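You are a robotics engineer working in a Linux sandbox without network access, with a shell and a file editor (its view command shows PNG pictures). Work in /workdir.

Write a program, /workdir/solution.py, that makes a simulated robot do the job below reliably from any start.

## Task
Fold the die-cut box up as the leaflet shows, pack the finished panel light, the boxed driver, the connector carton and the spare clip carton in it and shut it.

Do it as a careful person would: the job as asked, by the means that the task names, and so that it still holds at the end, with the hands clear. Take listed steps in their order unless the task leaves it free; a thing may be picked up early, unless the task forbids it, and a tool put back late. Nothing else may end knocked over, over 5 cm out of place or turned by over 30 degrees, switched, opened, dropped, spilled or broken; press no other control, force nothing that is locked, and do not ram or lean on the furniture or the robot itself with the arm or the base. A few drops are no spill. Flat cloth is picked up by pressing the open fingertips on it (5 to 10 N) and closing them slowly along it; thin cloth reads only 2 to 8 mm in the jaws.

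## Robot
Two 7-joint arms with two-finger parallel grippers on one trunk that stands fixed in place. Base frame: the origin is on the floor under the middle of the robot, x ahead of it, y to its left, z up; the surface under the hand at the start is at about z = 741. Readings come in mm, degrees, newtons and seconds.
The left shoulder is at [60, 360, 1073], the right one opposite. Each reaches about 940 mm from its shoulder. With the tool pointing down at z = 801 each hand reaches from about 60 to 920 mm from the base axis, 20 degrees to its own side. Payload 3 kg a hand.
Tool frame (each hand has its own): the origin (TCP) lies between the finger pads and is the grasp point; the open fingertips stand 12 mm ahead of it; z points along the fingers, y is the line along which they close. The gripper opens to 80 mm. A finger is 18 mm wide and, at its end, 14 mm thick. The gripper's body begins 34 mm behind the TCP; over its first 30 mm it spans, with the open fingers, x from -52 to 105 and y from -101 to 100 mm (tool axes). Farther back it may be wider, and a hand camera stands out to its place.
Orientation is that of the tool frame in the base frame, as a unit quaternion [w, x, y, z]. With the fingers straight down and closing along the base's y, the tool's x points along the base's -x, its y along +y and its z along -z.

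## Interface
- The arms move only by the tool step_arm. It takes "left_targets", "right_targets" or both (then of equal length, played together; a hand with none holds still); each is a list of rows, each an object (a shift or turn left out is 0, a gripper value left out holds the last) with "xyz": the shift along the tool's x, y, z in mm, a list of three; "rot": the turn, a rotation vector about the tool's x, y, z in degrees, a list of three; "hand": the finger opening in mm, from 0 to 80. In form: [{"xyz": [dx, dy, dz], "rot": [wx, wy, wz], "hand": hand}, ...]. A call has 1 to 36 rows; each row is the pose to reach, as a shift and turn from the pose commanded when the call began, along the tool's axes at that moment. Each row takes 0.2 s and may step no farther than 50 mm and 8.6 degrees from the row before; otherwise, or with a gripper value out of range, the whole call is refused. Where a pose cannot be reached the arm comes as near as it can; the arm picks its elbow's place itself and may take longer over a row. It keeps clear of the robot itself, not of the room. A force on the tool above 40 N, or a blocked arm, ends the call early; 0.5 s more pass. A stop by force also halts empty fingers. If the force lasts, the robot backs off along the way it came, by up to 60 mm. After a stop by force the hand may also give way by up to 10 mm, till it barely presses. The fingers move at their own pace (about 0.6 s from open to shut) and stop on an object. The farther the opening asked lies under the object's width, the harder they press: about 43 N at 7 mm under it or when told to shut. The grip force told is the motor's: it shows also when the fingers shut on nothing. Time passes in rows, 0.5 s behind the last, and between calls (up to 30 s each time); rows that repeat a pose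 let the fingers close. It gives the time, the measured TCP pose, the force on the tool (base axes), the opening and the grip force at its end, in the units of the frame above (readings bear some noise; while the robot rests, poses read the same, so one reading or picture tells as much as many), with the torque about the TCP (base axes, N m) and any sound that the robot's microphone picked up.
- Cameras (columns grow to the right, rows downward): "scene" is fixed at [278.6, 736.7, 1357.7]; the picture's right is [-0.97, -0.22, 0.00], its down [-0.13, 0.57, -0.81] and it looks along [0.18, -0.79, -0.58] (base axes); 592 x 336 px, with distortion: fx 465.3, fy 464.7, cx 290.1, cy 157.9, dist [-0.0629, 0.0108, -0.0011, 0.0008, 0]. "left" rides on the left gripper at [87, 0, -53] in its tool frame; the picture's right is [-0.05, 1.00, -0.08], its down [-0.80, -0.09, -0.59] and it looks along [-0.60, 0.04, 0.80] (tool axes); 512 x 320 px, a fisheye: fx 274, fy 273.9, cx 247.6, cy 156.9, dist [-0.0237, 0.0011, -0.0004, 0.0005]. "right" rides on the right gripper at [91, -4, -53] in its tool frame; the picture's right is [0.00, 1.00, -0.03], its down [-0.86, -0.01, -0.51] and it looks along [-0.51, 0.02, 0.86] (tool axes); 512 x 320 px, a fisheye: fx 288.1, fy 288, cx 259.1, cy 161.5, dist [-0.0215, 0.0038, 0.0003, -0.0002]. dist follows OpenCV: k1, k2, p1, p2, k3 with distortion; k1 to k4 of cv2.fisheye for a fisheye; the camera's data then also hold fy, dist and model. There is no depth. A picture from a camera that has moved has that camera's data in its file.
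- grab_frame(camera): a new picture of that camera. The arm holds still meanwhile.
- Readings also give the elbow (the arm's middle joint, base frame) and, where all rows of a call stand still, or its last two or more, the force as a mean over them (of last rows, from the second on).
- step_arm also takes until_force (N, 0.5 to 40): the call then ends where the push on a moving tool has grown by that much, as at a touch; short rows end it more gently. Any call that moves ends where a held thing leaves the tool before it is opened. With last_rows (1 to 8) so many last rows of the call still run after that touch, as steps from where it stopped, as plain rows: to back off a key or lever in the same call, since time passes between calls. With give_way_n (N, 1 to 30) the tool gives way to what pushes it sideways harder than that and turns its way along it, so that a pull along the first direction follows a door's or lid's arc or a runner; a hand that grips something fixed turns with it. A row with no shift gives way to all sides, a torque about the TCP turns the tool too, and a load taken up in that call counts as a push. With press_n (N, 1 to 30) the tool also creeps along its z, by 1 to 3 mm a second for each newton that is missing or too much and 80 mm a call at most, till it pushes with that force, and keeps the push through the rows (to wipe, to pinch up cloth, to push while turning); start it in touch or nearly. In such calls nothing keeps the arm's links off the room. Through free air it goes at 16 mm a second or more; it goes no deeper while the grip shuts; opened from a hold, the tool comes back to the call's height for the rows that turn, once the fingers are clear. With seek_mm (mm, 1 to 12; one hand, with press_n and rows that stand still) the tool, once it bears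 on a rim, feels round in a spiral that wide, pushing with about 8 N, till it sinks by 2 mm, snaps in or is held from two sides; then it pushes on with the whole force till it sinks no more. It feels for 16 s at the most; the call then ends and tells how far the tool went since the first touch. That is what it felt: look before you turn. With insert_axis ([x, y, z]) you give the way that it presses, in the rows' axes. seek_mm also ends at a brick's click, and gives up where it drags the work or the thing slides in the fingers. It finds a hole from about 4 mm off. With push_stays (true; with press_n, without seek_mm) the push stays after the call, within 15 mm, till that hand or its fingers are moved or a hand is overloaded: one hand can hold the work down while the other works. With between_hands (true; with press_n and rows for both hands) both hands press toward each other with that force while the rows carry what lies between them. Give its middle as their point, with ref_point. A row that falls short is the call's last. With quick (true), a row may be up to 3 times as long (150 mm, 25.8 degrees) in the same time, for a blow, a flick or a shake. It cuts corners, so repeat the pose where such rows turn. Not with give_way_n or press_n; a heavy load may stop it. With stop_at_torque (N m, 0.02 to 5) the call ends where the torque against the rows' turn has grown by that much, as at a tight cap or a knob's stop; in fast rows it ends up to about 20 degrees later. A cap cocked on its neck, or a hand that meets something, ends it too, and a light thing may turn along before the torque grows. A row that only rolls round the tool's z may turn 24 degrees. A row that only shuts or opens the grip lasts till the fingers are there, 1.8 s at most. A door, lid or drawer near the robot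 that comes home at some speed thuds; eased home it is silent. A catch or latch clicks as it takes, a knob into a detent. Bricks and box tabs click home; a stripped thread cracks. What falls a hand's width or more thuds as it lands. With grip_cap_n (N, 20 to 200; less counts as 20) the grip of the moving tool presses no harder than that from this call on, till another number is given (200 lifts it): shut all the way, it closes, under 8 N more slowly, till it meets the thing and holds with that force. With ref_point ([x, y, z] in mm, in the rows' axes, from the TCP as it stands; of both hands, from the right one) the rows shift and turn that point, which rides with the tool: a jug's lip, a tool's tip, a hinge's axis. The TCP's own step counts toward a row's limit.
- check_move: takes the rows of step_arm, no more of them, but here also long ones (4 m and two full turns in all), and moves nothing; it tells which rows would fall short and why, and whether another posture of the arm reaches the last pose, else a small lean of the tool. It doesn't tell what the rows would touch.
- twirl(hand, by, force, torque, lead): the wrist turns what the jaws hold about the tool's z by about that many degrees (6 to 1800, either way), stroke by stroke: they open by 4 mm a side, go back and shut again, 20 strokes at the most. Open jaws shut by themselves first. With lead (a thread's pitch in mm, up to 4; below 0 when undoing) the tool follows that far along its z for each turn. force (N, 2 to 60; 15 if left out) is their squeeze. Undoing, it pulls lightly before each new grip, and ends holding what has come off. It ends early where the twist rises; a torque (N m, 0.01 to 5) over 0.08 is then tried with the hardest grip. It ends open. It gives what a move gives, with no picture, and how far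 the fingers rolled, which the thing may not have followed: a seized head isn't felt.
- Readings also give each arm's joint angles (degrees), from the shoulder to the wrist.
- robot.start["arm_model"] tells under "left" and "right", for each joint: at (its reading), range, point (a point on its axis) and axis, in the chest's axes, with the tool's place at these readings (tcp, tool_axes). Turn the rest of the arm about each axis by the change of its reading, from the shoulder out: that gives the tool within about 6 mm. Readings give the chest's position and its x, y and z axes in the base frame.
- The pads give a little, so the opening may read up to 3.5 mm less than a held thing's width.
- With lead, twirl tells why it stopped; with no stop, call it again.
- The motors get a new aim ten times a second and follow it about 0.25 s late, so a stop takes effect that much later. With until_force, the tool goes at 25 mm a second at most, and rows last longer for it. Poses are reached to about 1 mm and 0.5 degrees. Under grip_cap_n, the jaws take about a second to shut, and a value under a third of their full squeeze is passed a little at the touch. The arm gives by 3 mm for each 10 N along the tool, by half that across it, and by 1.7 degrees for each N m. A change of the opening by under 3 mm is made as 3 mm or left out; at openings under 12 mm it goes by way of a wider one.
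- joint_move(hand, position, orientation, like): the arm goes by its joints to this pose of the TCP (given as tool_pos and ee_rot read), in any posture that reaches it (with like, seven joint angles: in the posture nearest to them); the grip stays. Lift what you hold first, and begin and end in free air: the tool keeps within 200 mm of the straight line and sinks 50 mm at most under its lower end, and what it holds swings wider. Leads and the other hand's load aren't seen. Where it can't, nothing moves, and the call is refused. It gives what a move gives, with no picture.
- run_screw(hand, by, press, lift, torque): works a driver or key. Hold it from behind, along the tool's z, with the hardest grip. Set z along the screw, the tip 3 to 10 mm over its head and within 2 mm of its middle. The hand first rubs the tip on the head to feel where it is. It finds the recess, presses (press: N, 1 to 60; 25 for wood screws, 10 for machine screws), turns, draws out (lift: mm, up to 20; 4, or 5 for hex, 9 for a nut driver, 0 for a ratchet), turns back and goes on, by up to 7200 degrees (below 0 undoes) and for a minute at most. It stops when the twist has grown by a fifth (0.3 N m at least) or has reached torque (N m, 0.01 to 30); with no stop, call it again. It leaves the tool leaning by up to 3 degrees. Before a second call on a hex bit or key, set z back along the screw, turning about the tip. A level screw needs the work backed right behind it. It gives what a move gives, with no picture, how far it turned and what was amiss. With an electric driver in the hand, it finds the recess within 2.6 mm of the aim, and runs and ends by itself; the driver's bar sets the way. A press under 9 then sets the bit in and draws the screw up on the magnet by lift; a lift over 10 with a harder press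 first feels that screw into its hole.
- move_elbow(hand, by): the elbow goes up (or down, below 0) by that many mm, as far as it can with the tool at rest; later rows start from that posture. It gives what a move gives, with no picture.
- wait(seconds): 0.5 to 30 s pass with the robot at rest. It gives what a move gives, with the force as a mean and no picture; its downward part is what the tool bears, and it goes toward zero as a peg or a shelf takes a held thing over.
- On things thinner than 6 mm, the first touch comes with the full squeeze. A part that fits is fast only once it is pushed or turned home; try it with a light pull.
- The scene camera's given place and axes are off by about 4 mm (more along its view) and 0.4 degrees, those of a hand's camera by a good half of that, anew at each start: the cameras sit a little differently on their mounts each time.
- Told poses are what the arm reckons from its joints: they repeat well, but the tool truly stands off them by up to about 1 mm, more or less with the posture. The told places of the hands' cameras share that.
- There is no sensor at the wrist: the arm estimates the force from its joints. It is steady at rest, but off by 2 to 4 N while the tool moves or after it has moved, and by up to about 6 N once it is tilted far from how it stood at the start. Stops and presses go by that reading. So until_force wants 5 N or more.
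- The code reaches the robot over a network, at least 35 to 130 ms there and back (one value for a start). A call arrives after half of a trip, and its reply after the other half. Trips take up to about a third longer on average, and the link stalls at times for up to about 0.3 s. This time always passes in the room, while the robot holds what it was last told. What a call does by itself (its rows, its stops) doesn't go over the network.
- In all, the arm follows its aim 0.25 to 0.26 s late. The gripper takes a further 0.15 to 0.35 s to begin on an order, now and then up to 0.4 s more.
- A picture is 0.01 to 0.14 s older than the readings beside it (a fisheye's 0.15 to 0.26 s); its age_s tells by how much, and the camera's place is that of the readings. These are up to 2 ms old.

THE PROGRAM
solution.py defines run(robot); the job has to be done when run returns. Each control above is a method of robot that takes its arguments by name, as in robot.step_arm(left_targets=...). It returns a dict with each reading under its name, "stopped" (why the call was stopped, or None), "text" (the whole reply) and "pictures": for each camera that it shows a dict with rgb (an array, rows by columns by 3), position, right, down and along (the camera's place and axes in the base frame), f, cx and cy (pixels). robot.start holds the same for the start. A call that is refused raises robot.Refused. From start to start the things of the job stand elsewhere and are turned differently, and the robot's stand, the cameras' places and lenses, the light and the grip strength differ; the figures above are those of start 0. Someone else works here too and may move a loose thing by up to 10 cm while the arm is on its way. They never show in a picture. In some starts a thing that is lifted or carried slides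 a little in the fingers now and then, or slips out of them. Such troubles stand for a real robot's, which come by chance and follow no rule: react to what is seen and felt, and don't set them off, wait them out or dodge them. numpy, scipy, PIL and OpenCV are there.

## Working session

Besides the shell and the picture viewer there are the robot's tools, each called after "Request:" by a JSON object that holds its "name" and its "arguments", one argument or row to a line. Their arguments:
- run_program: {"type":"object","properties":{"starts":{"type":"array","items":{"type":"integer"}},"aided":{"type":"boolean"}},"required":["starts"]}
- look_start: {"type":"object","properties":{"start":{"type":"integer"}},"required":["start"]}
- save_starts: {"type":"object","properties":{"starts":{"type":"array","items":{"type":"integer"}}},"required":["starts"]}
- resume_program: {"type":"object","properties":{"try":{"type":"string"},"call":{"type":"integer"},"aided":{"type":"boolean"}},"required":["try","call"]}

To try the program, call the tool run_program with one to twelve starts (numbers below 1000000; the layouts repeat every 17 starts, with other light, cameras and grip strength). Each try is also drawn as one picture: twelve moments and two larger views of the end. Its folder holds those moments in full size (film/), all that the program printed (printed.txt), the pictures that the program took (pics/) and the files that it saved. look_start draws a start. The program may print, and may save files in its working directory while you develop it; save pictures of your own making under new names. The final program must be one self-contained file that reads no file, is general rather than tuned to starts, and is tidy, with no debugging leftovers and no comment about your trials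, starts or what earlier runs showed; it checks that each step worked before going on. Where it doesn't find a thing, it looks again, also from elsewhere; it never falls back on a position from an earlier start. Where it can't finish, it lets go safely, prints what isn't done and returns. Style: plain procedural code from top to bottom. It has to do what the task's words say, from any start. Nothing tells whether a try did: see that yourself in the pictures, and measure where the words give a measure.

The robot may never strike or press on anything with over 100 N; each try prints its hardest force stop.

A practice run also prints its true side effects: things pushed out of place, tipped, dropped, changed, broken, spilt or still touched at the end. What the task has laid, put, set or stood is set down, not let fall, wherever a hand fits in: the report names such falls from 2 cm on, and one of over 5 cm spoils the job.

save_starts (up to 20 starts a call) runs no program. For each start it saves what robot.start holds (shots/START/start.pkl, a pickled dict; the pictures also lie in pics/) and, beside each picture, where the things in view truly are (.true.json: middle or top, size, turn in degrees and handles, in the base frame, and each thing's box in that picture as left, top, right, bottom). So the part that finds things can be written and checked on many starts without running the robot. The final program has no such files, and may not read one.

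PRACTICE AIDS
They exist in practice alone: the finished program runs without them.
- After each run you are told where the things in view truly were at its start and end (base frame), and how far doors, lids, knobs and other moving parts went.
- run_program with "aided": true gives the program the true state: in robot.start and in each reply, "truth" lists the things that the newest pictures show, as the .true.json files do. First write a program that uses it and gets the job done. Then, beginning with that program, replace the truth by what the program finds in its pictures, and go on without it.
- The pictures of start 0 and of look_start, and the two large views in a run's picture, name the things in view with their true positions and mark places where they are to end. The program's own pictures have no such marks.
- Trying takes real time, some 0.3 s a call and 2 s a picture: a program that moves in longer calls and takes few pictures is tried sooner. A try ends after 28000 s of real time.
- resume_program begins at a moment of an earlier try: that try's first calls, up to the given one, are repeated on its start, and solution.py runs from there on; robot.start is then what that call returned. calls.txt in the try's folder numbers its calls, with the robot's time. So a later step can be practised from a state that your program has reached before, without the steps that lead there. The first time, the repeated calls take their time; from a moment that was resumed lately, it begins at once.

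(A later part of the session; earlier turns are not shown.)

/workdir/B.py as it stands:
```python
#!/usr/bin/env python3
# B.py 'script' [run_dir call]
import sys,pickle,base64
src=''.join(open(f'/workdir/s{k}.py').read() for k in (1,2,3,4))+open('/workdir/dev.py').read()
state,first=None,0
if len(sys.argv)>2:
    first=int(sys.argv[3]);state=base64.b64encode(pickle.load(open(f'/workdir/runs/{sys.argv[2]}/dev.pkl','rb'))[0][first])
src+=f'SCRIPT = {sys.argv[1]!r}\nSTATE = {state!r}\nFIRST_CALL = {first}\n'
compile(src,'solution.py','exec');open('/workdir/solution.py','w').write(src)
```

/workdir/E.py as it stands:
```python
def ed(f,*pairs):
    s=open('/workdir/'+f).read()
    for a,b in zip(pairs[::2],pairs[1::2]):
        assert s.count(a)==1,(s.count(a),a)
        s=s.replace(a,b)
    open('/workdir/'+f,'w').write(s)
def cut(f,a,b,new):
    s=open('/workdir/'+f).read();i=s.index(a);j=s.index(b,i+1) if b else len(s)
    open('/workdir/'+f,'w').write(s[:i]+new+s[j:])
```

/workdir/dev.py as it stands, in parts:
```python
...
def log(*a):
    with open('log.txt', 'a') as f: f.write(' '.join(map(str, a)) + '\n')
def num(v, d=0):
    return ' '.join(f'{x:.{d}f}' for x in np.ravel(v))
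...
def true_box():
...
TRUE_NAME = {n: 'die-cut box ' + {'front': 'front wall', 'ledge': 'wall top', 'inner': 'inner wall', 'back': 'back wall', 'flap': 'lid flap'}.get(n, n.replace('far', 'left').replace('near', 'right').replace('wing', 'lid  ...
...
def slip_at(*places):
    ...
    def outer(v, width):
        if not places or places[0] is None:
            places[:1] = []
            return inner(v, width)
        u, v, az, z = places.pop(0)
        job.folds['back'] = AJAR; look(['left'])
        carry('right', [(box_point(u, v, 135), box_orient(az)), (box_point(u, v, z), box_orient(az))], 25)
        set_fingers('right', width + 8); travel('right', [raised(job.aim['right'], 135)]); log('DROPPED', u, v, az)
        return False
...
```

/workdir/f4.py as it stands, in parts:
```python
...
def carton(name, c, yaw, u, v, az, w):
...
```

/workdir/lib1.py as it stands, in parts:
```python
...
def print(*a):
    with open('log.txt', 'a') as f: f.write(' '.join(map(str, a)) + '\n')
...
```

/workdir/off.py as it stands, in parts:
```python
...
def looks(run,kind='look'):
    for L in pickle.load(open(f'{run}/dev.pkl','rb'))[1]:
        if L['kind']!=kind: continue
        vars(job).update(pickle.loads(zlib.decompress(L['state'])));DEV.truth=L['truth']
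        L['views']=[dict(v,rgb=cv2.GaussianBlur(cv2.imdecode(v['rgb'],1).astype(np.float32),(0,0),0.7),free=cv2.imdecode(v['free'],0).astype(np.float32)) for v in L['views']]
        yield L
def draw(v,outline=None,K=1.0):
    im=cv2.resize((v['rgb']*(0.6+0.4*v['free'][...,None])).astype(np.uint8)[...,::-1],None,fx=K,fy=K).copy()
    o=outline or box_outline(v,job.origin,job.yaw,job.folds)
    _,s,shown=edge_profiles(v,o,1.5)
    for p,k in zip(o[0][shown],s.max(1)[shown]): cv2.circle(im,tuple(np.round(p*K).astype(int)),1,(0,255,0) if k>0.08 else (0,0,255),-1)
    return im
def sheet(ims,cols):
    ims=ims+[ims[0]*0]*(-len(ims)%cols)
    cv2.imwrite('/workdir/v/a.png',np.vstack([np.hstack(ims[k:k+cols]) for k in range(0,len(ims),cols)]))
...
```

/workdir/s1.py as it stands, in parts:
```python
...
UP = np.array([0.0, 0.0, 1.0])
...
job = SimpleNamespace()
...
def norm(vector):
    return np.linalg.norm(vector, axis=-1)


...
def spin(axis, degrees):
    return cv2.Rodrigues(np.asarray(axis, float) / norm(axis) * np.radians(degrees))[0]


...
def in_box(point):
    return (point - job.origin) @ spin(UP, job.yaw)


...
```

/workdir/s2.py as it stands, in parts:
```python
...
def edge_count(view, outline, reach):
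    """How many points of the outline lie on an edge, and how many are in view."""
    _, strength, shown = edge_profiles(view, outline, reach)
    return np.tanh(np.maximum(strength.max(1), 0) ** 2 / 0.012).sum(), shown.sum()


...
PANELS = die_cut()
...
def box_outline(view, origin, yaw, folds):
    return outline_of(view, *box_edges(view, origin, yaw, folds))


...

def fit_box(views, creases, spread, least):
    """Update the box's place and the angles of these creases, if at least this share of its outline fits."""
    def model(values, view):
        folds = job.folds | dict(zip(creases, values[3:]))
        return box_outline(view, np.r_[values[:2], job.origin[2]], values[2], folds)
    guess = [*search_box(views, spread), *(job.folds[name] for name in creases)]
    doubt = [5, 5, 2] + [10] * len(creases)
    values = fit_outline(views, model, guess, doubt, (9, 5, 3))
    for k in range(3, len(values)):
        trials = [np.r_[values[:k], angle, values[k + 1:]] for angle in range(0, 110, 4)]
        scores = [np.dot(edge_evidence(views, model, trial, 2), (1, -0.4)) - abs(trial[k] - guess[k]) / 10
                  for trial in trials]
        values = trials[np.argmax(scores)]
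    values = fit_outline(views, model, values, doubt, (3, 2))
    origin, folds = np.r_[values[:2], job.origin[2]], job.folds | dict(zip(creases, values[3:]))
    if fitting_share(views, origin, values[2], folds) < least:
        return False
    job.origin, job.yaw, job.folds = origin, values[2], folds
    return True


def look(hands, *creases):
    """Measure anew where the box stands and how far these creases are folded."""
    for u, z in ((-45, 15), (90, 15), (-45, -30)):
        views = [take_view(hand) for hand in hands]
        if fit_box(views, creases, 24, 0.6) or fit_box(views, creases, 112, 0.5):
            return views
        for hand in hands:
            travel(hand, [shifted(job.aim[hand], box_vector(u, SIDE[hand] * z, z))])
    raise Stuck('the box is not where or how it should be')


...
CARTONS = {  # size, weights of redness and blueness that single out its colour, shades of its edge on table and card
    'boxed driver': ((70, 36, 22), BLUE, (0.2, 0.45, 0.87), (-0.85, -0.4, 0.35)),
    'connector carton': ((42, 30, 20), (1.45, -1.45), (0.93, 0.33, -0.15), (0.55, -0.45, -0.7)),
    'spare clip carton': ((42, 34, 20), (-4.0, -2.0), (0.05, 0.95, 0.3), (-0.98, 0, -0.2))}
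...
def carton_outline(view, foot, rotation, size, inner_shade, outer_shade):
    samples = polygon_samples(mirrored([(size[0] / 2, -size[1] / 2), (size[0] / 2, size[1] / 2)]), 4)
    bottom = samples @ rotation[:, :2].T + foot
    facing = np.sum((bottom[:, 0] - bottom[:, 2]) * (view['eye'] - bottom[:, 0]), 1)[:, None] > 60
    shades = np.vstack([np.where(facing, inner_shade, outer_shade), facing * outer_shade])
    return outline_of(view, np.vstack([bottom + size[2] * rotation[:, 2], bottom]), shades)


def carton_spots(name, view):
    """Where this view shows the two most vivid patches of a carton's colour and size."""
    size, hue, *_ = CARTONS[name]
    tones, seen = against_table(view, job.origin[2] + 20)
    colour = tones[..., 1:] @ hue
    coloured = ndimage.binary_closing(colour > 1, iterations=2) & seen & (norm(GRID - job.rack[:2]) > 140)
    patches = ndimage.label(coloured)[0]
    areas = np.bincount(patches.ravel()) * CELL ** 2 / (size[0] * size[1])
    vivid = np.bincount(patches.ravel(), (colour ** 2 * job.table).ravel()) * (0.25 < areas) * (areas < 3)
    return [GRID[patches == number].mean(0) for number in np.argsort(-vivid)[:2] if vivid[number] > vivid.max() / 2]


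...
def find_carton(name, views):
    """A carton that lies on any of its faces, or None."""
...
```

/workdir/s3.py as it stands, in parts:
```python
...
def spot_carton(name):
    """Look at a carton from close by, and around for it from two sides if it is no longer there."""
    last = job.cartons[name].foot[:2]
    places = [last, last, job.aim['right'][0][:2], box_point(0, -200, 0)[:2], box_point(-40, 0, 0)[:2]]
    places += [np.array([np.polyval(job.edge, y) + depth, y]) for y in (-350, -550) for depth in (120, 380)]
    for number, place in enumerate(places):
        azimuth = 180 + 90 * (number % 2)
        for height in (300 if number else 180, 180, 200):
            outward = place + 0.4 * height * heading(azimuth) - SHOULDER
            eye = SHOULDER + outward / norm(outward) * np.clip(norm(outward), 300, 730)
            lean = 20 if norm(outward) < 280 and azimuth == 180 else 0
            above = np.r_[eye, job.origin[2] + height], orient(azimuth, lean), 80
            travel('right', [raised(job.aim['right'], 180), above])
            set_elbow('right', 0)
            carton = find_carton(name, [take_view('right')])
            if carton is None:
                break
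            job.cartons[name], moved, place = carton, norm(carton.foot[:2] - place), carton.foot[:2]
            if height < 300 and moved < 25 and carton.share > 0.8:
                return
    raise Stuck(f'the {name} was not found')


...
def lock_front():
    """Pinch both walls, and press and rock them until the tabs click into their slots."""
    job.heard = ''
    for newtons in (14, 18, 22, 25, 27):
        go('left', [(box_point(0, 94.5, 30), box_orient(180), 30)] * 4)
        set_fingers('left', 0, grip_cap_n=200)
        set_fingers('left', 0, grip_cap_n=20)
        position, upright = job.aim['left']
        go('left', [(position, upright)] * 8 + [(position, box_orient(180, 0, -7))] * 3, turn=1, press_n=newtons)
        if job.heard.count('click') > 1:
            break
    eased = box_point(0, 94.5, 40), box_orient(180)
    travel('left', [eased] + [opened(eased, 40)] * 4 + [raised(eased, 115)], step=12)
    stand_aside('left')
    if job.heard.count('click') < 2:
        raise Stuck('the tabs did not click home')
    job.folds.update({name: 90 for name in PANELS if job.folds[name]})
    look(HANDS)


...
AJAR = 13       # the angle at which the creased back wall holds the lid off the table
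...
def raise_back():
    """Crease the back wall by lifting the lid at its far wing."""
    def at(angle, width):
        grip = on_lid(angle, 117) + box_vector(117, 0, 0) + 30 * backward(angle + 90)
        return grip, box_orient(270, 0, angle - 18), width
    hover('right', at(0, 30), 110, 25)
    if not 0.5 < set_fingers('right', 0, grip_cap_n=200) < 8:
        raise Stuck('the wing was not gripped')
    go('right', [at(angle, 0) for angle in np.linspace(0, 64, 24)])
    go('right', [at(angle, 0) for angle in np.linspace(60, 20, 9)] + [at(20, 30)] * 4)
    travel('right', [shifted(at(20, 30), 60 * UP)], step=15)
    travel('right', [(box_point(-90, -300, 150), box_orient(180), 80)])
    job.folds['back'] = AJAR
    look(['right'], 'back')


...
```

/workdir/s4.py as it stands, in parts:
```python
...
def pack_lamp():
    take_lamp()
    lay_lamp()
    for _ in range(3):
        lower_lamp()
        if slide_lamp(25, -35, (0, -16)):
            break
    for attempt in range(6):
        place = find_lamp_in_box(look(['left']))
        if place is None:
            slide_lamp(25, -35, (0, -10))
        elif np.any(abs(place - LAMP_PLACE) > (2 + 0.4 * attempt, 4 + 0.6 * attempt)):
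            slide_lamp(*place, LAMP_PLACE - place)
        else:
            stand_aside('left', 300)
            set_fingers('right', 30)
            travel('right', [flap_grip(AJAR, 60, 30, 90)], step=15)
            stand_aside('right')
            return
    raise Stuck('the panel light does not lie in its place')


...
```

```bash
cd /workdir && cut -d'|' -f1 runs/097_start71/log.txt | grep -vE " (take_cart|stand_asi|set_elbow|nudge|outer) " | cut -c1-120; cat > cv.py <<'EOF'
from off import *
run=glob.glob(f'runs/{sys.argv[1]}*')[0];ns=[int(a) for a in sys.argv[2:]]
ims=[]
for L in looks(run,'carton'):
    if ns and L['n'] not in ns: continue
    name=L['args'][0];c=find_carton(name,L['views']);v=L['views'][-1];t=v['truth'].get(name)
    sh=CARTONS[name][2:]
    o=carton_outline(v,c.foot,c.tilt@spin(UP,c.yaw),c.size,sh[0],sh[int(c.foot[2]>job.origin[2]+1)]) if c else None
    im=draw(v,o);cv2.putText(im,f"{L['n']} {c and round(c.share,2)}",(5,20),0,0.6,(0,255,255),2);ims.append(im)
    print(L['n'],name,c and (num(c.size),round(c.share,2)),c and t and num(c.foot+c.tilt[:,2]*c.size[2]/2-t['centre'],1),t and num(in_box(np.array(t['centre']))))
sheet(ims,3)
EOF
python3 cv.py 097
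```

```text
== #532 pack_cartons t=1051 real=1409
LOOK #536 lr 0.81 [620 2 747 -0.6] err[0.5 -1.3 -0.2 -0.1] fro=90 led=79 inn=100 bac=14 fla=57 fw=88 fbe=89 nw=89 nbe=90
== #536 pack_carton boxed driver -24 t=1054 real=1412
 #537 spot_cart r [113.3 -416.4 181.3] e[0 1 1] F[2 -2 -1] w79.8/0.1 o[-0 -2 2]  
FIND boxed dri [808 -418] 80 h22 s0.95 err[0.1 -0.6 -0]
POSE 2 170 -0 -0 w80 gap 25 at [193 -418 20]
 #544 carry r [192.8 -417.2 134.2] e[-0 0 -1] F[1 -2 -2] w68.6/17.5 o[-1 -1 -0]  
LOOK #546 l 0.84 [620 2 747 -0.6] err[0.8 -1.4 -0.2 -0.2] fro=90 led=79 inn=100 fla=57 fw=88 ffe=90 fbe=89 nw=89 nfe=90 
 #547 carry r [-30.7 -240.3 135.6] e[-1 -0 1] F[1 -1 -1] w68.6/18.0 o[0 -0 1]  
DROPPED -30 -240 200
LOOK #556 lr 0.75 [620 2 747 -0.6] err[0.8 -1.7 -0.2 -0.2] fro=90 led=79 inn=100 bac=2(-2) lid=-2 fla=57 fw=88 ffe=90 nw
 #557 spot_cart r [-102.2 -240.7 179.9] e[0 0 -0] F[1 -2 -1] w79.8/0.2 o[-2 -1 1]  
FIND boxed dri [591 -240] 115 h22 s0.99 err[4.5 -1.1 0]
POSE 2 385 -0 -2 w80 gap 16 at [-27 -243 18]
 #565 carry r [-27.8 -242.6 134.4] e[-1 0 -1] F[1 -3 -2] w69.2/18.2 o[-1 0 0]  
LOOK #567 l 0.84 [620 2 747 -0.6] err[0.9 -1.4 -0.2 -0.1] led=79 bac=3 lid=-2 fla=57 fw=88 fbe=89 ns=90 nw=89 nbe=90 
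 #568 carry r [174.5 -280.9 91.6] e[-0 -1 1] F[2 -2 -1] w69.2/17.8 o[-0 -0 1]  
 #569 carry r [174.6 -280.8 26.5] e[-0 -1 1] F[1 -2 -1] w69.2/18.1 o[-1 -0 1]  
DROPPED 175 -280 145
LOOK #579 lr 0.78 [620 2 747 -0.5] err[0.8 -1.6 -0.2 -0.0] fro=90 led=79 inn=100 bac=3(-0) lid=-2 fla=57 fw=88 ffe=90 nw
 #580 spot_cart r [102.8 -282.6 180.6] e[1 -1 1] F[0 -1 0] w80.1/0.0 o[-0 -1 0]  
FIND boxed dri [795 -283] 54 h22 s0.96 err[0.4 -1.0 0]
POSE 2 324 -0 -0 w80 gap 8 at [178 -283 20]
 #588 carry r [178.1 -282.9 134.6] e[-0 0 -0] F[2 -2 -2] w68.6/17.5 o[-1 -0 0]  
LOOK #590 l 0.84 [620 2 747 -0.5] err[0.9 -1.7 -0.2 -0.1] fro=90 led=79 inn=100 bac=3 lid=-2 fla=57 fs=89 fw=88 ffe=90 f
 #591 carry r [-87.1 -24.1 97.1] e[-1 -0 -1] F[1 -2 -1] w68.6/16.6 o[-1 0 0]  
 #592 lower_car r [-86.6 -24.6 87.9] e[-0 -1 -0] F[1 -2 -1] w68.6/16.9 o[-1 1 1]  
 #593 lower_car r [-86.8 -24.0 33.4] e[-0 0 -1] F[1 -2 -1] w68.6/16.2 o[-1 0 1]  
 #594 lower_car r [-86.4 -24.1 23.0] e[0 -0 4] F[0 -3 1] w68.6/16.2 o[-0 -0 1] touch 
 #595 lower_car r [-86.4 -24.1 23.0] e[0 0 0] F[0 -3 0] w73.6/0.1 o[-0 0 1]  
 #596 lower_car r [-86.7 -24.5 95.3] e[-0 -0 0] F[1 -2 -1] w73.6/0.0 o[-0 -0 1]  
== #601 pack_carton connector carton 38 t=1188 real=1537
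 #602 spot_cart r [68.8 -506.9 180.4] e[2 0 0] F[1 -2 0] w80.1/0.0 o[-1 -2 2]  
FIND connector [757 -503] -8 h20 s1.10 err[-0.5 -0.1 -0]
POSE 2 172 -0 -0 w50 gap 50 at [141 -504 20]
 #610 carry r [141.1 -504.0 134.3] e[-0 -0 -1] F[1 -3 -1] w29.1/16.7 o[-0 -1 1]  
LOOK #612 l 0.84 [620 2 747 -0.5] err[0.5 -1.6 -0.2 -0.3] fro=90 led=79 inn=100 lid=-2 fla=57 fs=89 fw=88 ffe=90 nw=89 n
 #613 carry r [-9.5 -289.4 133.7] e[0 1 -1] F[1 -2 -0] w29.1/16.5 o[-0 0 2]  
 #614 TEXT heard: thud
DROPPED -10 -290 220
LOOK #622 lr 0.84 [620 2 747 -0.6] err[0.8 -1.6 -0.2 -0.2] fro=90 led=79 inn=100 bac=2(40) lid=-3 fla=57 fw=88 ffe=90 nw
 #623 spot_cart r [-81.5 -289.8 180.7] e[-0 1 1] F[1 -2 -1] w80.1/0.1 o[0 -1 1]  
FIND connector [610 -287] 39 h20 s0.85 err[2.1 -0.1 0]
POSE 2 None
== #625 set_aside connector carton t=1226 real=1572
 #626 spot_cart r [-78.5 -290.6 179.3] e[0 -1 -1] F[2 -3 -0] w80.1/0.1 o[-0 -1 1]  
FIND connector [610 -287] 39 h20 s0.84 err[1.9 0.1 0]
POSE 4 None
== #628 drag_carton connector carton t=1228 real=1575
POSE 24 None
FAIL Stuck('the connector carton lies where the hand cannot get at it') drag_carton:926 < set_aside:946 < pack_carton:15
LOOK #631 end [620 2 747 -0.6] err[0.8 -1.6 -0.2 -0.2] fro=90 led=79 inn=100 bac=2 lid=-3 fla=57 fw=88 ffe=90 fbe=89 nw=
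  end finished  [26 -9 21] yaw 181 tilt 180
  end boxed dri [-85 -53 14] yaw 91 tilt 0
  end connector [-9 -289 14] yaw 40 tilt 1
  end spare cli [34 -541 10] yaw 83 tilt 0
539 boxed driver ('70 36 22', 0.95) 0.1 -0.6 -0.2 193 -417 11
559 boxed driver ('70 36 22', 0.99) 4.5 -1.5 -6.1 -31 -241 15
582 boxed driver ('70 36 22', 0.96) 0.4 -1.0 -0.2 178 -282 11
605 connector carton ('42 30 20', 1.1) -0.5 -0.1 -0.2 142 -503 10
625 connector carton ('42 30 20', 0.85) 2.1 -0.1 -4.2 -9 -289 14
628 connector carton ('42 30 20', 0.84) 1.9 0.1 -4.2 -9 -289 14
```

View /workdir/v/a.png

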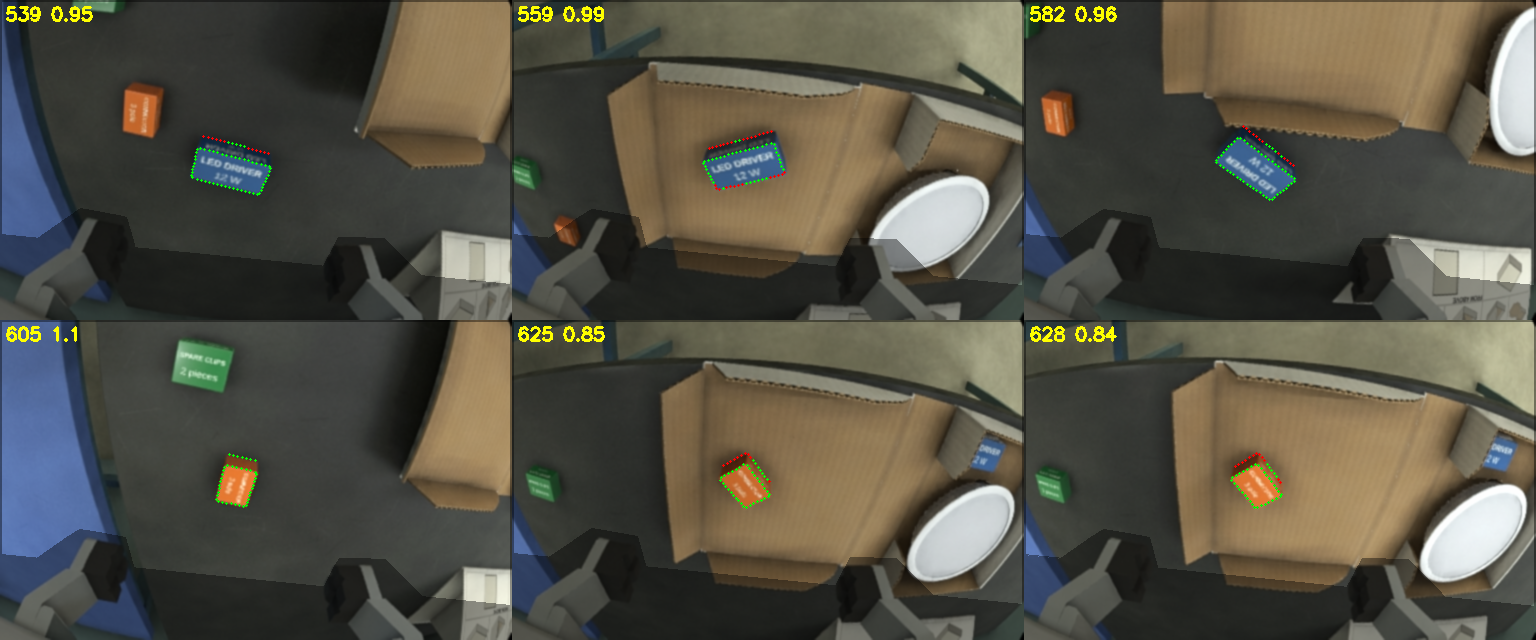

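```bash
cd /workdir && python3 - <<'EOF'
from off import *
ims=[]
for L in looks('runs/097_start71'):
    if L['n'] in (556,622):
        st=zlib.decompress(L['state'])
        for b in (0,2,4,8,12,36,40,44):
            f=job.folds|{'back':b}
            print(L['n'],b,[num(edge_count(v,box_outline(v,job.origin,job.yaw,f),2)) for v in L['views']])
        if L['n']==622:
            job.folds['back']=0;ims+=[draw(v) for v in L['views']]
            job.folds['back']=40;ims+=[draw(v) for v in L['views']]
            print(job.folds)
sheet(ims,2)
EOF
```

```text
556 0 ['64 76', '82 125']
556 2 ['64 76', '57 124']
556 4 ['64 76', '53 123']
556 8 ['64 76', '43 152']
556 12 ['64 76', '34 146']
556 36 ['64 76', '1 21']
556 40 ['64 76', '0 0']
556 44 ['64 76', '1 43']
622 0 ['65 76', '81 113']
622 2 ['65 76', '54 111']
622 4 ['65 76', '50 110']
622 8 ['65 76', '41 138']
622 12 ['65 76', '32 133']
622 36 ['65 76', '1 22']
622 40 ['65 76', '0 0']
622 44 ['65 76', '1 41']
{'floor': 0, 'front': 90, 'ledge': 90, 'inner': 90, 'back': 40, 'lid': 0, 'flap': 60, 'far side': 90, 'far wing': 89.71326349771125, 'far front ear': 90, 'far back ear': 90, 'near side': 90, 'near wing': 91.29874107645806, 'near front ear': 90, 'near back ear': 90}
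```

View /workdir/v/a.png

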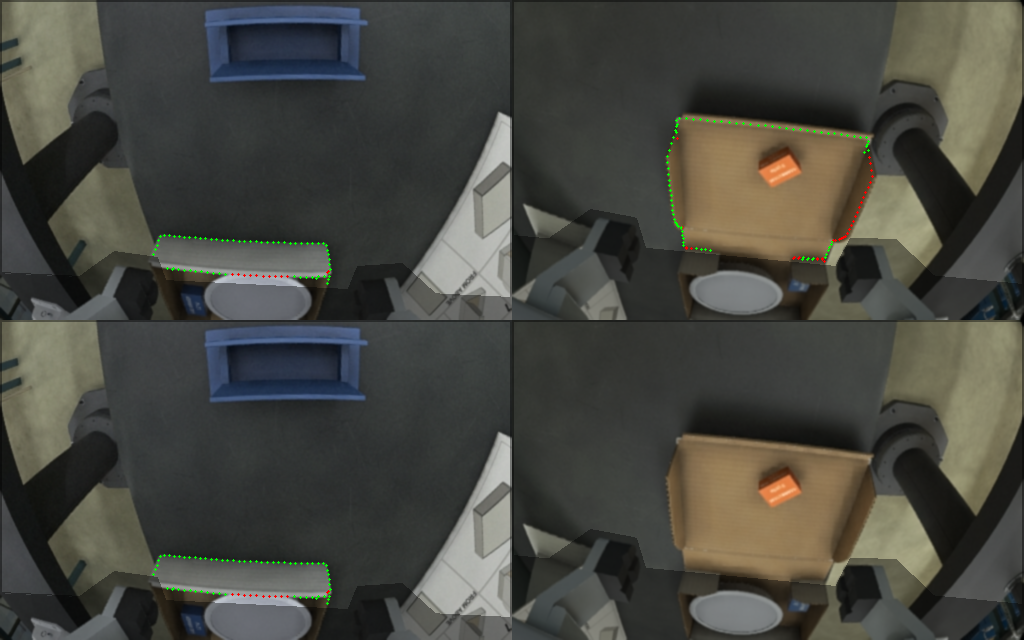

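```bash
cd /workdir && nproc && python3 - <<'EOF'
from E import *
ed('s2.py',"""        trials = [np.r_[values[:k], angle, values[k + 1:]] for angle in range(0, 110, 4)]
""","""        trials = [np.r_[place, values[3:k], angle, values[k + 1:]]
                  for place in (values[:3], [*job.origin[:2], job.yaw]) for angle in range(0, 110, 4)]
""","""    origin, folds = np.r_[values[:2], job.origin[2]], job.folds | dict(zip(creases, values[3:]))
""","""    origin, folds = np.r_[values[:2], job.origin[2]], job.folds | dict(zip(creases, np.maximum(values[3:], 0)))
""")
ed('s3.py',"job.folds.update({name: 90 for name in PANELS if job.folds[name]})","job.folds.update({name: 90 for name in PANELS if job.folds[name]}, ledge=90, inner=90)")
ed('s4.py',"    job.folds['back'] = AJAR\n    look(['left'])\n","    look(['left'])\n")
ed('dev.py',"job.folds['back'] = AJAR; look","look")
EOF
cat > reg.py <<'EOF'
import os
os.environ['OMP_NUM_THREADS']=os.environ['OPENBLAS_NUM_THREADS']='1'
from off import *
import multiprocessing as mp
_s=open('final_v1.py').read();exec(_s[_s.index('def fit_box'):_s.index('def look(')].replace('fit_box','fit_old'))
def one(run):
    out=[]
    for L in looks(run):
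        cr=L['args'][1:]
        if not cr: continue
        st=zlib.decompress(L['state']);r=[]
        for f in (fit_old,fit_box):
            vars(job).update(pickle.loads(st));t0=time.process_time()
            ok=f(L['views'][-len(L['args'][0]):],cr,24,0.6);t=true_box()
            r.append(np.r_[ok,(job.origin-t[0])[:2] if t else (0,0),job.yaw-t[1] if t else 0,[job.folds[c] for c in cr]])
        if abs(r[0]-r[1]).max()>0.9: out.append(f"{run[5:]} {L['n']} {cr} old {num(r[0],1)} new {num(r[1],1)} true {[L['truth'].get(TRUE_NAME[c],{}).get('now') for c in cr]} t{time.process_time()-t0:.1f}")
    return out
cv2.setNumThreads(1)
with mp.Pool(int(sys.argv[1])) as p:
    for o in p.imap(one,[r for a in sys.argv[2:] for r in sorted(glob.glob(f'runs/{a}*'))]): print(*o,sep='\n',end='\n' if o else '',flush=True)
EOF
time timeout 560 python3 reg.py 4 097 094
```

```text
2
097_start71 556 ('back',) old 1.0 0.8 -1.7 -0.2 -1.9 new 1.0 0.8 -1.7 -0.2 0.0 true [1.9] t0.8
097_start71 622 ('back',) old 1.0 0.7 -1.6 -0.2 40.0 new 1.0 1.5 -1.8 0.2 0.0 true [2.4] t0.8
094_start69 286 ('far back ear', 'far side') old 1.0 -0.5 0.1 -0.0 94.4 85.5 new 1.0 -0.4 0.2 -0.1 93.2 83.4 true [93.0, 84.1] t0.6
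094_start69 326 ('front', 'ledge') old 1.0 -0.0 0.3 0.1 2.5 -5.3 new 1.0 -0.0 0.3 0.1 2.5 0.0 true [0.0, 0.4] t0.6
094_start69 352 ('ledge',) old 1.0 -0.5 0.4 0.1 31.8 new 1.0 -0.7 0.4 0.2 33.1 true [32.5] t0.3
094_start70 295 ('front', 'ledge') old 1.0 0.9 0.4 0.0 0.5 32.8 new 1.0 -0.8 0.6 0.0 1.6 32.3 true [-0.0, 31.1] t0.6
094_start70 421 ('far wing',) old 1.0 -1.0 -0.6 0.5 9.6 new 1.0 -1.1 2.7 0.6 10.1 true [12.8] t0.3
094_start70 433 ('far wing',) old 1.0 -1.2 0.3 0.5 40.0 new 1.0 -1.3 -0.6 0.5 43.4 true [44.0] t0.3
094_start70 622 ('lid', 'flap') old 1.0 -0.8 -0.7 0.2 68.9 29.7 new 1.0 1.7 -0.7 0.2 66.3 51.0 true [63.9, None] t0.5
094_start73 314 ('near back ear', 'near side') old 1.0 3.8 3.5 -0.6 78.5 82.0 new 1.0 3.2 3.2 -0.2 80.0 82.3 true [89.8, 82.9] t0.5
094_start73 360 ('ledge',) old 1.0 -3.4 1.3 0.0 32.0 new 1.0 -0.3 1.0 0.1 33.8 true [32.8] t0.3
094_start73 646 ('lid', 'flap') old 1.0 2.7 0.6 0.1 70.7 40.5 new 1.0 2.6 0.6 0.1 70.4 42.6 true [67.3, None] t0.6
094_start73 649 ('lid', 'flap') old 1.0 2.8 0.6 0.2 71.1 40.8 new 1.0 2.9 0.6 0.2 70.6 45.8 true [67.8, None] t0.6
094_start76 611 ('back', 'flap') old 1.0 2.2 1.3 0.0 12.5 56.5 new 1.0 2.2 1.4 0.1 11.6 48.0 true [13.9, 57.2] t1.2
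094_start78 278 ('far back ear', 'far side') old 1.0 -0.7 -1.5 0.3 91.1 84.7 new 1.0 -1.3 -1.2 0.5 90.2 83.3 true [89.3, 83.9] t0.6
094_start78 318 ('front', 'ledge') old 1.0 -1.7 -0.4 0.2 2.8 -5.0 new 1.0 -1.7 -0.4 0.2 2.8 0.0 true [0.6, 1.3] t0.5
094_start78 445 ('far wing',) old 1.0 -2.2 4.1 0.3 -1.2 new 1.0 -2.2 4.2 0.3 0.0 true [10.2] t0.4
094_start78 653 ('lid', 'flap') old 1.0 0.6 -0.5 0.4 66.8 42.5 new 1.0 1.0 -0.5 0.3 66.2 48.5 true [63.6, 56.9] t0.7
094_start79 648 ('lid', 'flap') old 1.0 0.9 0.1 -0.3 66.9 47.7 new 1.0 1.1 0.1 -0.3 66.4 53.0 true [64.2, None] t0.6
094_start81 281 ('far back ear', 'far side') old 1.0 0.3 -0.0 -0.3 91.5 85.0 new 1.0 1.1 -0.9 0.2 92.5 86.7 true [89.8, 83.7] t0.6
094_start81 321 ('front', 'ledge') old 1.0 -0.9 -0.3 -0.0 2.8 -2.9 new 1.0 -0.9 -0.3 -0.0 2.8 0.0 true [0.2, 3.8] t0.6
094_start81 648 ('lid', 'flap') old 1.0 1.8 -0.6 -0.0 66.9 50.4 new 1.0 1.9 -0.7 -0.1 66.6 53.9 true [64.4, None] t0.6
094_start81 651 ('lid', 'flap') old 1.0 1.8 -0.6 0.0 67.6 53.0 new 1.0 1.6 -0.6 0.0 67.8 51.1 true [65.4, None] t0.6
094_start83 340 ('ledge',) old 1.0 1.2 0.7 0.1 31.9 new 1.0 1.3 0.7 0.1 33.2 true [32.0] t0.4
real	1m53.255s
user	3m41.466s
sys	0m0.803s
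```

```bash
cd /workdir && ./B.py "slip_at((175,-290,150,25),None,(-60,-392,225,135),None,(20,-190,160,135),(78,-300,225,135),None); rest('pack_cartons')" 094_start71 532
```

```text
(no output)
```

Request:
{"name": "resume_program", "arguments": {
  "try": "094_start71",
  "call": 532,
  "aided": true
}}

```text
start 71: the program ran to its end; ended at 1183 s after 95 calls; force stops 0; side effects: none; picture: runs/098_start71/film.png
truly, at the start (base frame, mm): die-cut box middle [662.0, 85.0, 749.0], turned 171.0 degrees; finished panel light middle [669.0, 366.0, 836.0], turned 3.0 degrees; die-cut box inside top [661.0, 83.0, 750.0], turned 171.0 degrees; boxed driver middle [934.0, -260.0, 758.0], turned 78.0 degrees; connector carton middle [757.0, -503.0, 757.0], turned -8.0 degrees; spare clip carton middle [749.0, -401.0, 757.0], turned 81.0 degrees; die-cut box right side middle [517.0, 107.0, 749.0], turned to 0.0 degrees (shut 90.0, open 0.0); die-cut box right front ear middle [536.0, 229.0, 749.0], turned to 0.0 degrees (shut 90.0, open 0.0); spring clip middle [596.0, 357.0, 835.0], turned to -0.0 degrees (shut 0.0, open 140.0); die-cut box right lid wing middle [490.0, -138.0, 749.0], turned to 0.0 degrees (shut 90.0, open 0.0); die-cut box right back ear middle [498.0, -15.0, 749.0], turned to 0.0 degrees (shut 90.0, open 0.0); die-cut box lid flap middle [607.0, -269.0, 749.0], turned to 0.0 degrees (shut 90.0, open 0.0); die-cut box lid middle [625.0, -156.0, 749.0], turned to 0.0 degrees (shut 90.0, open 0.0); die-cut box front wall middle [681.0, 208.0, 749.0], turned to -0.0 degrees (shut 90.0, open 0.0); die-cut box wall top middle [685.0, 237.0, 749.0], turned to -0.0 degrees (shut 90.0, open 0.0); die-cut box back wall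 middle [643.0, -38.0, 749.0], turned to -0.0 degrees (shut 90.0, open 0.0)
truly, at the end (base frame, mm): die-cut box middle [619.0, 3.0, 749.0], turned 180.0 degrees; finished panel light middle [646.0, -7.0, 768.0], turned 180.0 degrees; boxed driver middle [793.0, -289.0, 758.0], turned 59.0 degrees; connector carton middle [757.0, -503.0, 757.0], turned -8.0 degrees; spare clip carton middle [648.0, -540.0, 757.0], turned 82.0 degrees; die-cut box wall top middle [620.0, 98.0, 802.0], turned to 79.4 degrees (shut 90.0, open 0.0); die-cut box front wall middle [620.0, 101.0, 775.0], turned to 89.6 degrees (shut 90.0, open 0.0); die-cut box lid flap middle [617.0, -334.0, 822.0], turned to 57.3 degrees (shut 90.0, open 0.0); die-cut box left side middle [739.0, 2.0, 775.0], turned to 88.7 degrees (shut 90.0, open 0.0); die-cut box left lid wing middle [733.0, -236.0, 802.0], turned to 88.5 degrees (shut 90.0, open 0.0); die-cut box right side middle [499.0, 4.0, 775.0], turned to 89.7 degrees (shut 90.0, open 0.0); die-cut box lid middle [617.0, -236.0, 781.0], turned to -1.5 degrees (shut 90.0, open 0.0); box leaflet middle [1020.0, 95.0, 880.0], turned -99.0 degrees; die-cut box left back ear middle [709.0, -92.0, 776.0], turned to 89.0 degrees (shut 90.0, open 0.0)
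truly, parts that move: die-cut box right side turns from 90 (shut) to 0 (open) degrees: 0 at the start, 0 to 89.7 on the way, 89.7 at the end; die-cut box right front ear turns from 90 (shut) to 0 (open) degrees: 0 at the start, 0 to 0 on the way, 0 at the end; spring clip turns from 0 (shut) to 140 (open) degrees: -0 at the start, -0 to -0 on the way, -0 at the end; die-cut box right lid wing turns from 90 (shut) to 0 (open) degrees: 0 at the start, 0 to 89.3 on the way, 89.3 at the end; die-cut box right back ear turns from 90 (shut) to 0 (open) degrees: 0 at the start, 0 to 89.5 on the way, 89.5 at the end; die-cut box lid flap turns from 90 (shut) to 0 (open) degrees: 0 at the start, 0 to 57.3 on the way, 57.3 at the end; die-cut box lid turns from 90 (shut) to 0 (open) degrees: 0 at the start, -1.5 to 0 on the way, -1.5 at the end; die-cut box front wall turns from 90 (shut) to 0 (open) degrees: -0 at the start, -0 to 89.6 on the way, 89.6 at the end
```

```bash
cd /workdir && cut -d'|' -f1 runs/098_start71/log.txt | grep -E "^(==|LOOK|FIND|POSE|DROP|FAIL|DONE|  end)|drag_|STOP|TEXT" | sed -E 's/ (fro|led|inn|f[swfb]e?|n[swfb]e?)=[0-9]+//g' | cut -c1-120
```

```text
== #532 pack_cartons t=1051 real=2
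LOOK #536 lr 0.78 [619 2 747 -0.7] err[0.2 -1.3 -0.2 -0.1] bac=14 fla=57 
== #536 pack_carton boxed driver -24 t=1054 real=5
FIND boxed dri [808 -418] 80 h22 s0.95 err[-0.3 -0.6 -0]
POSE 2 170 -0 -0 w80 gap 25 at [193 -417 20]
LOOK #546 l 0.84 [620 2 747 -0.5] err[0.9 -1.6 -0.2 0.0] bac=14 fla=57 
DROPPED 175 -290 150
LOOK #556 lr 0.73 [620 2 747 -0.4] err[1.2 -1.6 -0.2 0.1] bac=14(13) fla=57 
FIND boxed dri [945 -642] 180 h22 s0.84 err[152.4 -353.2 -59]
FIND boxed dri [793 -289] 59 h22 s1.00 err[0.2 -0.0 0]
FIND boxed dri [795 -291] 66 h22 s0.79 err[2.1 -1.6 7]
FIND boxed dri [785 -296] 59 h36 s0.62 err[-7.6 -7.5 -0]
FIND boxed dri None None
FIND boxed dri [781 -299] 60 h36 s0.63 err[-12.0 -9.7 1]
FIND boxed dri [918 -646] 3 h22 s0.77 err[125.1 -357.3 -56]
FIND boxed dri [793 -289] 60 h22 s1.01 err[-0.0 -0.2 1]
FIND boxed dri [791 -290] 59 h22 s1.05 err[-2.0 -0.5 0]
FIND boxed dri None None
FIND boxed dri None None
FIND boxed dri [791 -290] 59 h22 s1.01 err[-1.5 -1.0 0]
FIND boxed dri None None
FIND boxed dri [792 -290] 59 h22 s1.06 err[-1.0 -0.5 0]
FIND boxed dri [943 -643] 180 h22 s0.86 err[150.3 -353.6 -59]
FIND boxed dri [793 -289] 59 h22 s1.00 err[0.3 -0.1 0]
FIND boxed dri [790 -290] 65 h22 s0.84 err[-3.1 -1.3 6]
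FIND boxed dri None None
FIND boxed dri [793 -289] 59 h22 s1.00 err[-0.0 0.1 0]
FIND boxed dri [945 -642] 180 h22 s0.83 err[151.7 -352.6 -59]
FIND boxed dri [793 -289] 60 h22 s1.01 err[0.2 0.3 1]
FAIL Stuck('the boxed driver was not found') spot_carton:902 < pack_carton:1535 < pack_cartons:1551 < rest:1797
LOOK #627 end [620 2 747 -0.4] err[1.0 -1.5 -0.2 0.0] fla=57 
  end finished  [26 -8 21] yaw 180 tilt 180
  end boxed dri [175 -289 11] yaw 59 tilt 0
  end connector [140 -504 10] yaw -8 tilt 0
  end spare cli [31 -541 10] yaw 82 tilt 0
```

```bash
cd /workdir && python3 - <<'EOF'
from off import *
print([L['n'] for L in looks('runs/098_start71','carton')])
EOF
python3 cv.py 098 $(python3 - <<'EOF'
from off import *
n=[L['n'] for L in looks('runs/098_start71','carton')]
print(*[n[k] for k in (1,2,3,4,7,9)])
EOF
)
```

```text
[539, 559, 562, 565, 568, 571, 574, 577, 580, 584, 587, 590, 594, 597, 600, 603, 607, 610, 614, 618, 621, 624]
559 boxed driver ('70 36 22', 0.84) 152.4 -353.2 -0.2 175 -289 11
562 boxed driver ('70 36 22', 1.0) 0.2 -0.0 -0.2 175 -289 11
565 boxed driver ('70 36 22', 0.79) 2.1 -1.6 -0.2 175 -289 11
568 boxed driver ('70 22 36', 0.62) -7.6 -7.5 6.8 175 -289 11
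577 boxed driver ('70 36 22', 0.77) 125.1 -357.3 -0.2 175 -289 11
584 boxed driver ('70 36 22', 1.05) -2.0 -0.5 -0.2 175 -289 11
```

View /workdir/v/a.png

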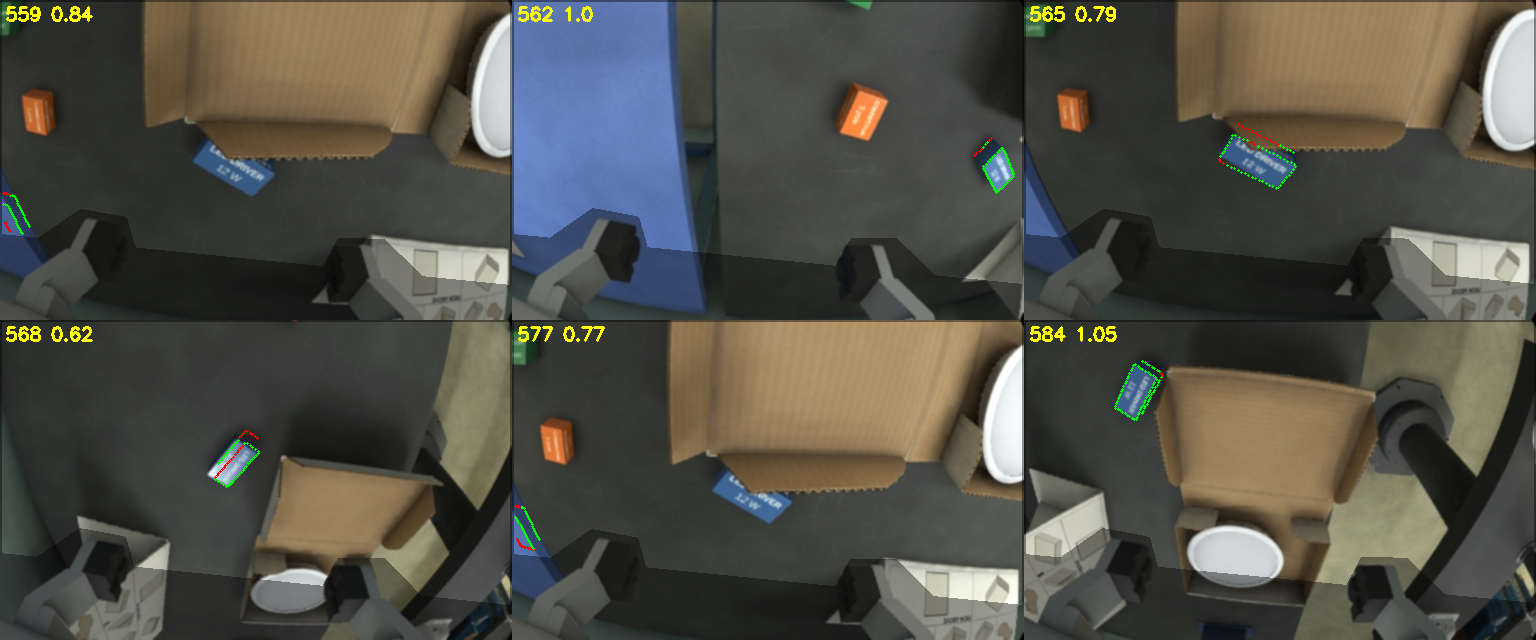

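```bash
cd /workdir && python3 - <<'EOF'
from E import *
ed('s2.py',"""(0.25 < areas) * (areas < 3)
""","""(0.25 < areas) * (areas < 3)
    vivid[np.unique(patches[ndimage.binary_dilation(~seen)])] /= 10
""",'''"""Where this view shows the two most vivid patches of a carton's colour and size."""''','''"""Where this view shows the two most vivid patches of a carton's colour and size, whole ones first."""''')
ed('s3.py',"""    places = [last, last, job.aim""","""    places = [last, last, last, job.aim""","180 + 90 * (number % 2)","180 + 75 * (number % 3)",
"if height < 300 and moved < 25 and carton.share > 0.8:","if carton.share > (0.8 if height < 300 and moved < 25 else 0.98):",
"from two sides if it is no longer there","from several sides if it does not show there")
EOF
python3 - <<'EOF'
from off import *
for run in sorted(glob.glob('runs/094*'))[:12]+['runs/098_start71']:
    o=[]
    for L in looks(run,'carton'):
        if len(L['views'])!=1: continue
        name=L['args'][0];c=find_carton(name,L['views']);t=L['views'][0]['truth'].get(name)
        o.append(f"{c.share:.2f}/{norm(c.foot[:2]-t['centre'][:2]):.0f}" if c and t else '-' if not c else f'{c.share:.2f}?')
    print(run[5:],*o)
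EOF
./B.py "slip_at((175,-290,150,25),None,(-60,-392,225,135),None,(20,-190,160,135),(78,-300,225,135),None); rest('pack_cartons')" 094_start71 532
```

```text
094_start69 1.08/2 1.10/2 1.07/1 1.10/0 1.03/1
094_start70 1.02/3 1.10/3 0.94/1 1.10/0 1.00/1
094_start71 0.97/5 0.89/8 0.95/0 1.10/0 0.97/0
094_start72 1.05/3 1.10/3 1.04/1 1.10/1 1.02/1
094_start73 0.93/5 0.95/5 0.94/1 1.10/1 0.94/1
094_start75 0.95/1 1.10/1 1.02/1 1.03/3 1.10/1 0.93/1
094_start76 0.98/3 0.85/3 1.10/4 0.83/3 1.10/2 0.99/1
094_start78 1.10/6 0.99/6 1.04/6 1.00/1 1.09/1 0.94/1
094_start79 0.96/2 1.01/2 1.10/2 1.06/2 1.10/2 1.06/2
094_start81 1.10/0 1.09/0 1.10/0 1.01/1
094_start83 0.97/1 0.98/1 1.10/2 0.94/0 1.10/1 0.95/0
094_start84 1.10/5 1.00/0 1.10/0 0.97/1
098_start71 0.95/1 0.76/1 1.00/0 0.79/3 0.62/11 - 0.63/15 0.69/1 1.01/0 1.05/2 - - 1.01/2 - 1.06/1 0.75/1 1.00/0 0.84/3 - 1.00/0 0.77/1 1.01/0
```

Request:
{"name": "resume_program", "arguments": {
  "try": "094_start71",
  "call": 532,
  "aided": true
}}

```text
start 71: the program ran to its end; ended at 1129 s after 60 calls; force stops 0; side effects: none; picture: runs/099_start71/film.png
truly, at the start (base frame, mm): die-cut box middle [662.0, 85.0, 749.0], turned 171.0 degrees; finished panel light middle [669.0, 366.0, 836.0], turned 3.0 degrees; die-cut box inside top [661.0, 83.0, 750.0], turned 171.0 degrees; boxed driver middle [934.0, -260.0, 758.0], turned 78.0 degrees; connector carton middle [757.0, -503.0, 757.0], turned -8.0 degrees; spare clip carton middle [749.0, -401.0, 757.0], turned 81.0 degrees; die-cut box right side middle [517.0, 107.0, 749.0], turned to 0.0 degrees (shut 90.0, open 0.0); die-cut box right front ear middle [536.0, 229.0, 749.0], turned to 0.0 degrees (shut 90.0, open 0.0); spring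 clip middle [596.0, 357.0, 835.0], turned to -0.0 degrees (shut 0.0, open 140.0); die-cut box right lid wing middle [490.0, -138.0, 749.0], turned to 0.0 degrees (shut 90.0, open 0.0); die-cut box right back ear middle [498.0, -15.0, 749.0], turned to 0.0 degrees (shut 90.0, open 0.0); die-cut box lid flap middle [607.0, -269.0, 749.0], turned to 0.0 degrees (shut 90.0, open 0.0); die-cut box lid middle [625.0, -156.0, 749.0], turned to 0.0 degrees (shut 90.0, open 0.0); die-cut box front wall middle [681.0, 208.0, 749.0], turned to -0.0 degrees (shut 90.0, open 0.0); die-cut box wall top middle [685.0, 237.0, 749.0], turned to -0.0 degrees (shut 90.0, open 0.0); die-cut box back wall middle [643.0, -38.0, 749.0], turned to -0.0 degrees (shut 90.0, open 0.0)
truly, at the end (base frame, mm): die-cut box middle [619.0, 3.0, 749.0], turned 180.0 degrees; finished panel light middle [646.0, -7.0, 768.0], turned 180.0 degrees; boxed driver middle [793.0, -289.0, 758.0], turned 60.0 degrees; connector carton middle [757.0, -503.0, 757.0], turned -8.0 degrees; spare clip carton middle [648.0, -540.0, 757.0], turned 82.0 degrees; die-cut box wall top middle [620.0, 98.0, 802.0], turned to 79.4 degrees (shut 90.0, open 0.0); die-cut box left lid wing middle [733.0, -236.0, 802.0], turned to 88.5 degrees (shut 90.0, open 0.0); die-cut box lid flap middle [617.0, -334.0, 822.0], turned to 57.3 degrees (shut 90.0, open 0.0); die-cut box front wall middle [620.0, 101.0, 775.0], turned to 89.6 degrees (shut 90.0, open 0.0); die-cut box inner wall middle [620.0, 94.0, 777.0], turned to 99.7 degrees (shut 90.0, open 0.0); die-cut box lid middle [617.0, -236.0, 781.0], turned to -1.5 degrees (shut 90.0, open 0.0); die-cut box left side middle [739.0, 2.0, 775.0], turned to 88.7 degrees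 (shut 90.0, open 0.0); die-cut box left back ear middle [709.0, -92.0, 776.0], turned to 89.0 degrees (shut 90.0, open 0.0); die-cut box right side middle [499.0, 4.0, 775.0], turned to 89.7 degrees (shut 90.0, open 0.0); die-cut box right lid wing middle [502.0, -234.0, 802.0], turned to 89.3 degrees (shut 90.0, open 0.0); die-cut box back wall middle [618.0, -120.0, 755.0], turned to 13.8 degrees (shut 90.0, open 0.0)
truly, parts that move: die-cut box right side turns from 90 (shut) to 0 (open) degrees: 0 at the start, 0 to 89.7 on the way, 89.7 at the end; die-cut box right front ear turns from 90 (shut) to 0 (open) degrees: 0 at the start, 0 to 0 on the way, 0 at the end; spring clip turns from 0 (shut) to 140 (open) degrees: -0 at the start, -0 to -0 on the way, -0 at the end; die-cut box right lid wing turns from 90 (shut) to 0 (open) degrees: 0 at the start, 0 to 89.3 on the way, 89.3 at the end; die-cut box right back ear turns from 90 (shut) to 0 (open) degrees: 0 at the start, 0 to 89.5 on the way, 89.5 at the end; die-cut box lid flap turns from 90 (shut) to 0 (open) degrees: 0 at the start, 0 to 57.3 on the way, 57.3 at the end; die-cut box lid turns from 90 (shut) to 0 (open) degrees: 0 at the start, -1.5 to 0 on the way, -1.5 at the end; die-cut box front wall turns from 90 (shut) to 0 (open) degrees: -0 at the start, -0 to 89.6 on the way, 89.6 at the end
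```

```bash
cd /workdir && cat > C.sh <<'EOF'
#!/bin/bash
cut -d'|' -f1 runs/$1*/log.txt | grep -E "^(==|LOOK|FIND|POSE|DROP|FAIL|DONE|  end)|drag_|STOP|TEXT" | sed -E 's/ (fro|led|inn|f[swfb]e?|n[swfb]e?)=[0-9]+//g' | cut -c1-120
EOF
chmod +x C.sh; ./C.sh 099
```

```text
== #532 pack_cartons t=1051 real=2
LOOK #536 lr 0.78 [619 2 747 -0.7] err[0.1 -1.4 -0.2 -0.1] bac=14 fla=57 
== #536 pack_carton boxed driver -24 t=1054 real=6
FIND boxed dri [808 -418] 80 h22 s0.95 err[-0.2 -0.6 -0]
POSE 2 170 -0 -0 w80 gap 25 at [194 -417 20]
LOOK #546 l 0.84 [620 2 747 -0.5] err[0.9 -1.6 -0.2 0.0] bac=14 fla=57 
DROPPED 175 -290 150
LOOK #556 lr 0.74 [620 2 747 -0.5] err[1.0 -1.7 -0.2 0.1] bac=14(13) fla=57 
FIND boxed dri [793 -289] 60 h22 s0.75 err[0.0 -0.3 -0]
FIND boxed dri [793 -289] 60 h22 s0.77 err[-0.2 -0.3 -0]
FIND boxed dri [793 -289] 60 h22 s0.77 err[-0.4 -0.2 -0]
FIND boxed dri None None
FIND boxed dri [791 -290] 60 h22 s1.06 err[-1.5 -0.9 -0]
POSE 2 None
== #572 set_aside boxed driver t=1106 real=56
FIND boxed dri [793 -290] 61 h22 s0.75 err[-0.1 -0.7 1]
FIND boxed dri [793 -289] 60 h22 s0.76 err[-0.3 -0.3 -0]
FIND boxed dri [793 -290] 60 h22 s0.78 err[-0.5 -0.8 0]
FIND boxed dri None None
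FIND boxed dri [791 -290] 60 h22 s1.06 err[-1.7 -0.8 -0]
POSE 4 None
== #589 drag_carton boxed driver t=1128 real=77
POSE 24 None
FAIL Stuck('the boxed driver lies where the hand cannot get at it') drag_carton:928 < set_aside:948 < pack_carton:1539 <
LOOK #592 end [620 2 747 -0.5] err[1.0 -1.6 -0.2 0.0] bac=14 fla=57 
  end finished  [26 -8 21] yaw 180 tilt 180
  end boxed dri [175 -289 11] yaw 60 tilt 0
  end connector [141 -503 10] yaw -8 tilt 0
  end spare cli [32 -541 10] yaw 82 tilt 0
```

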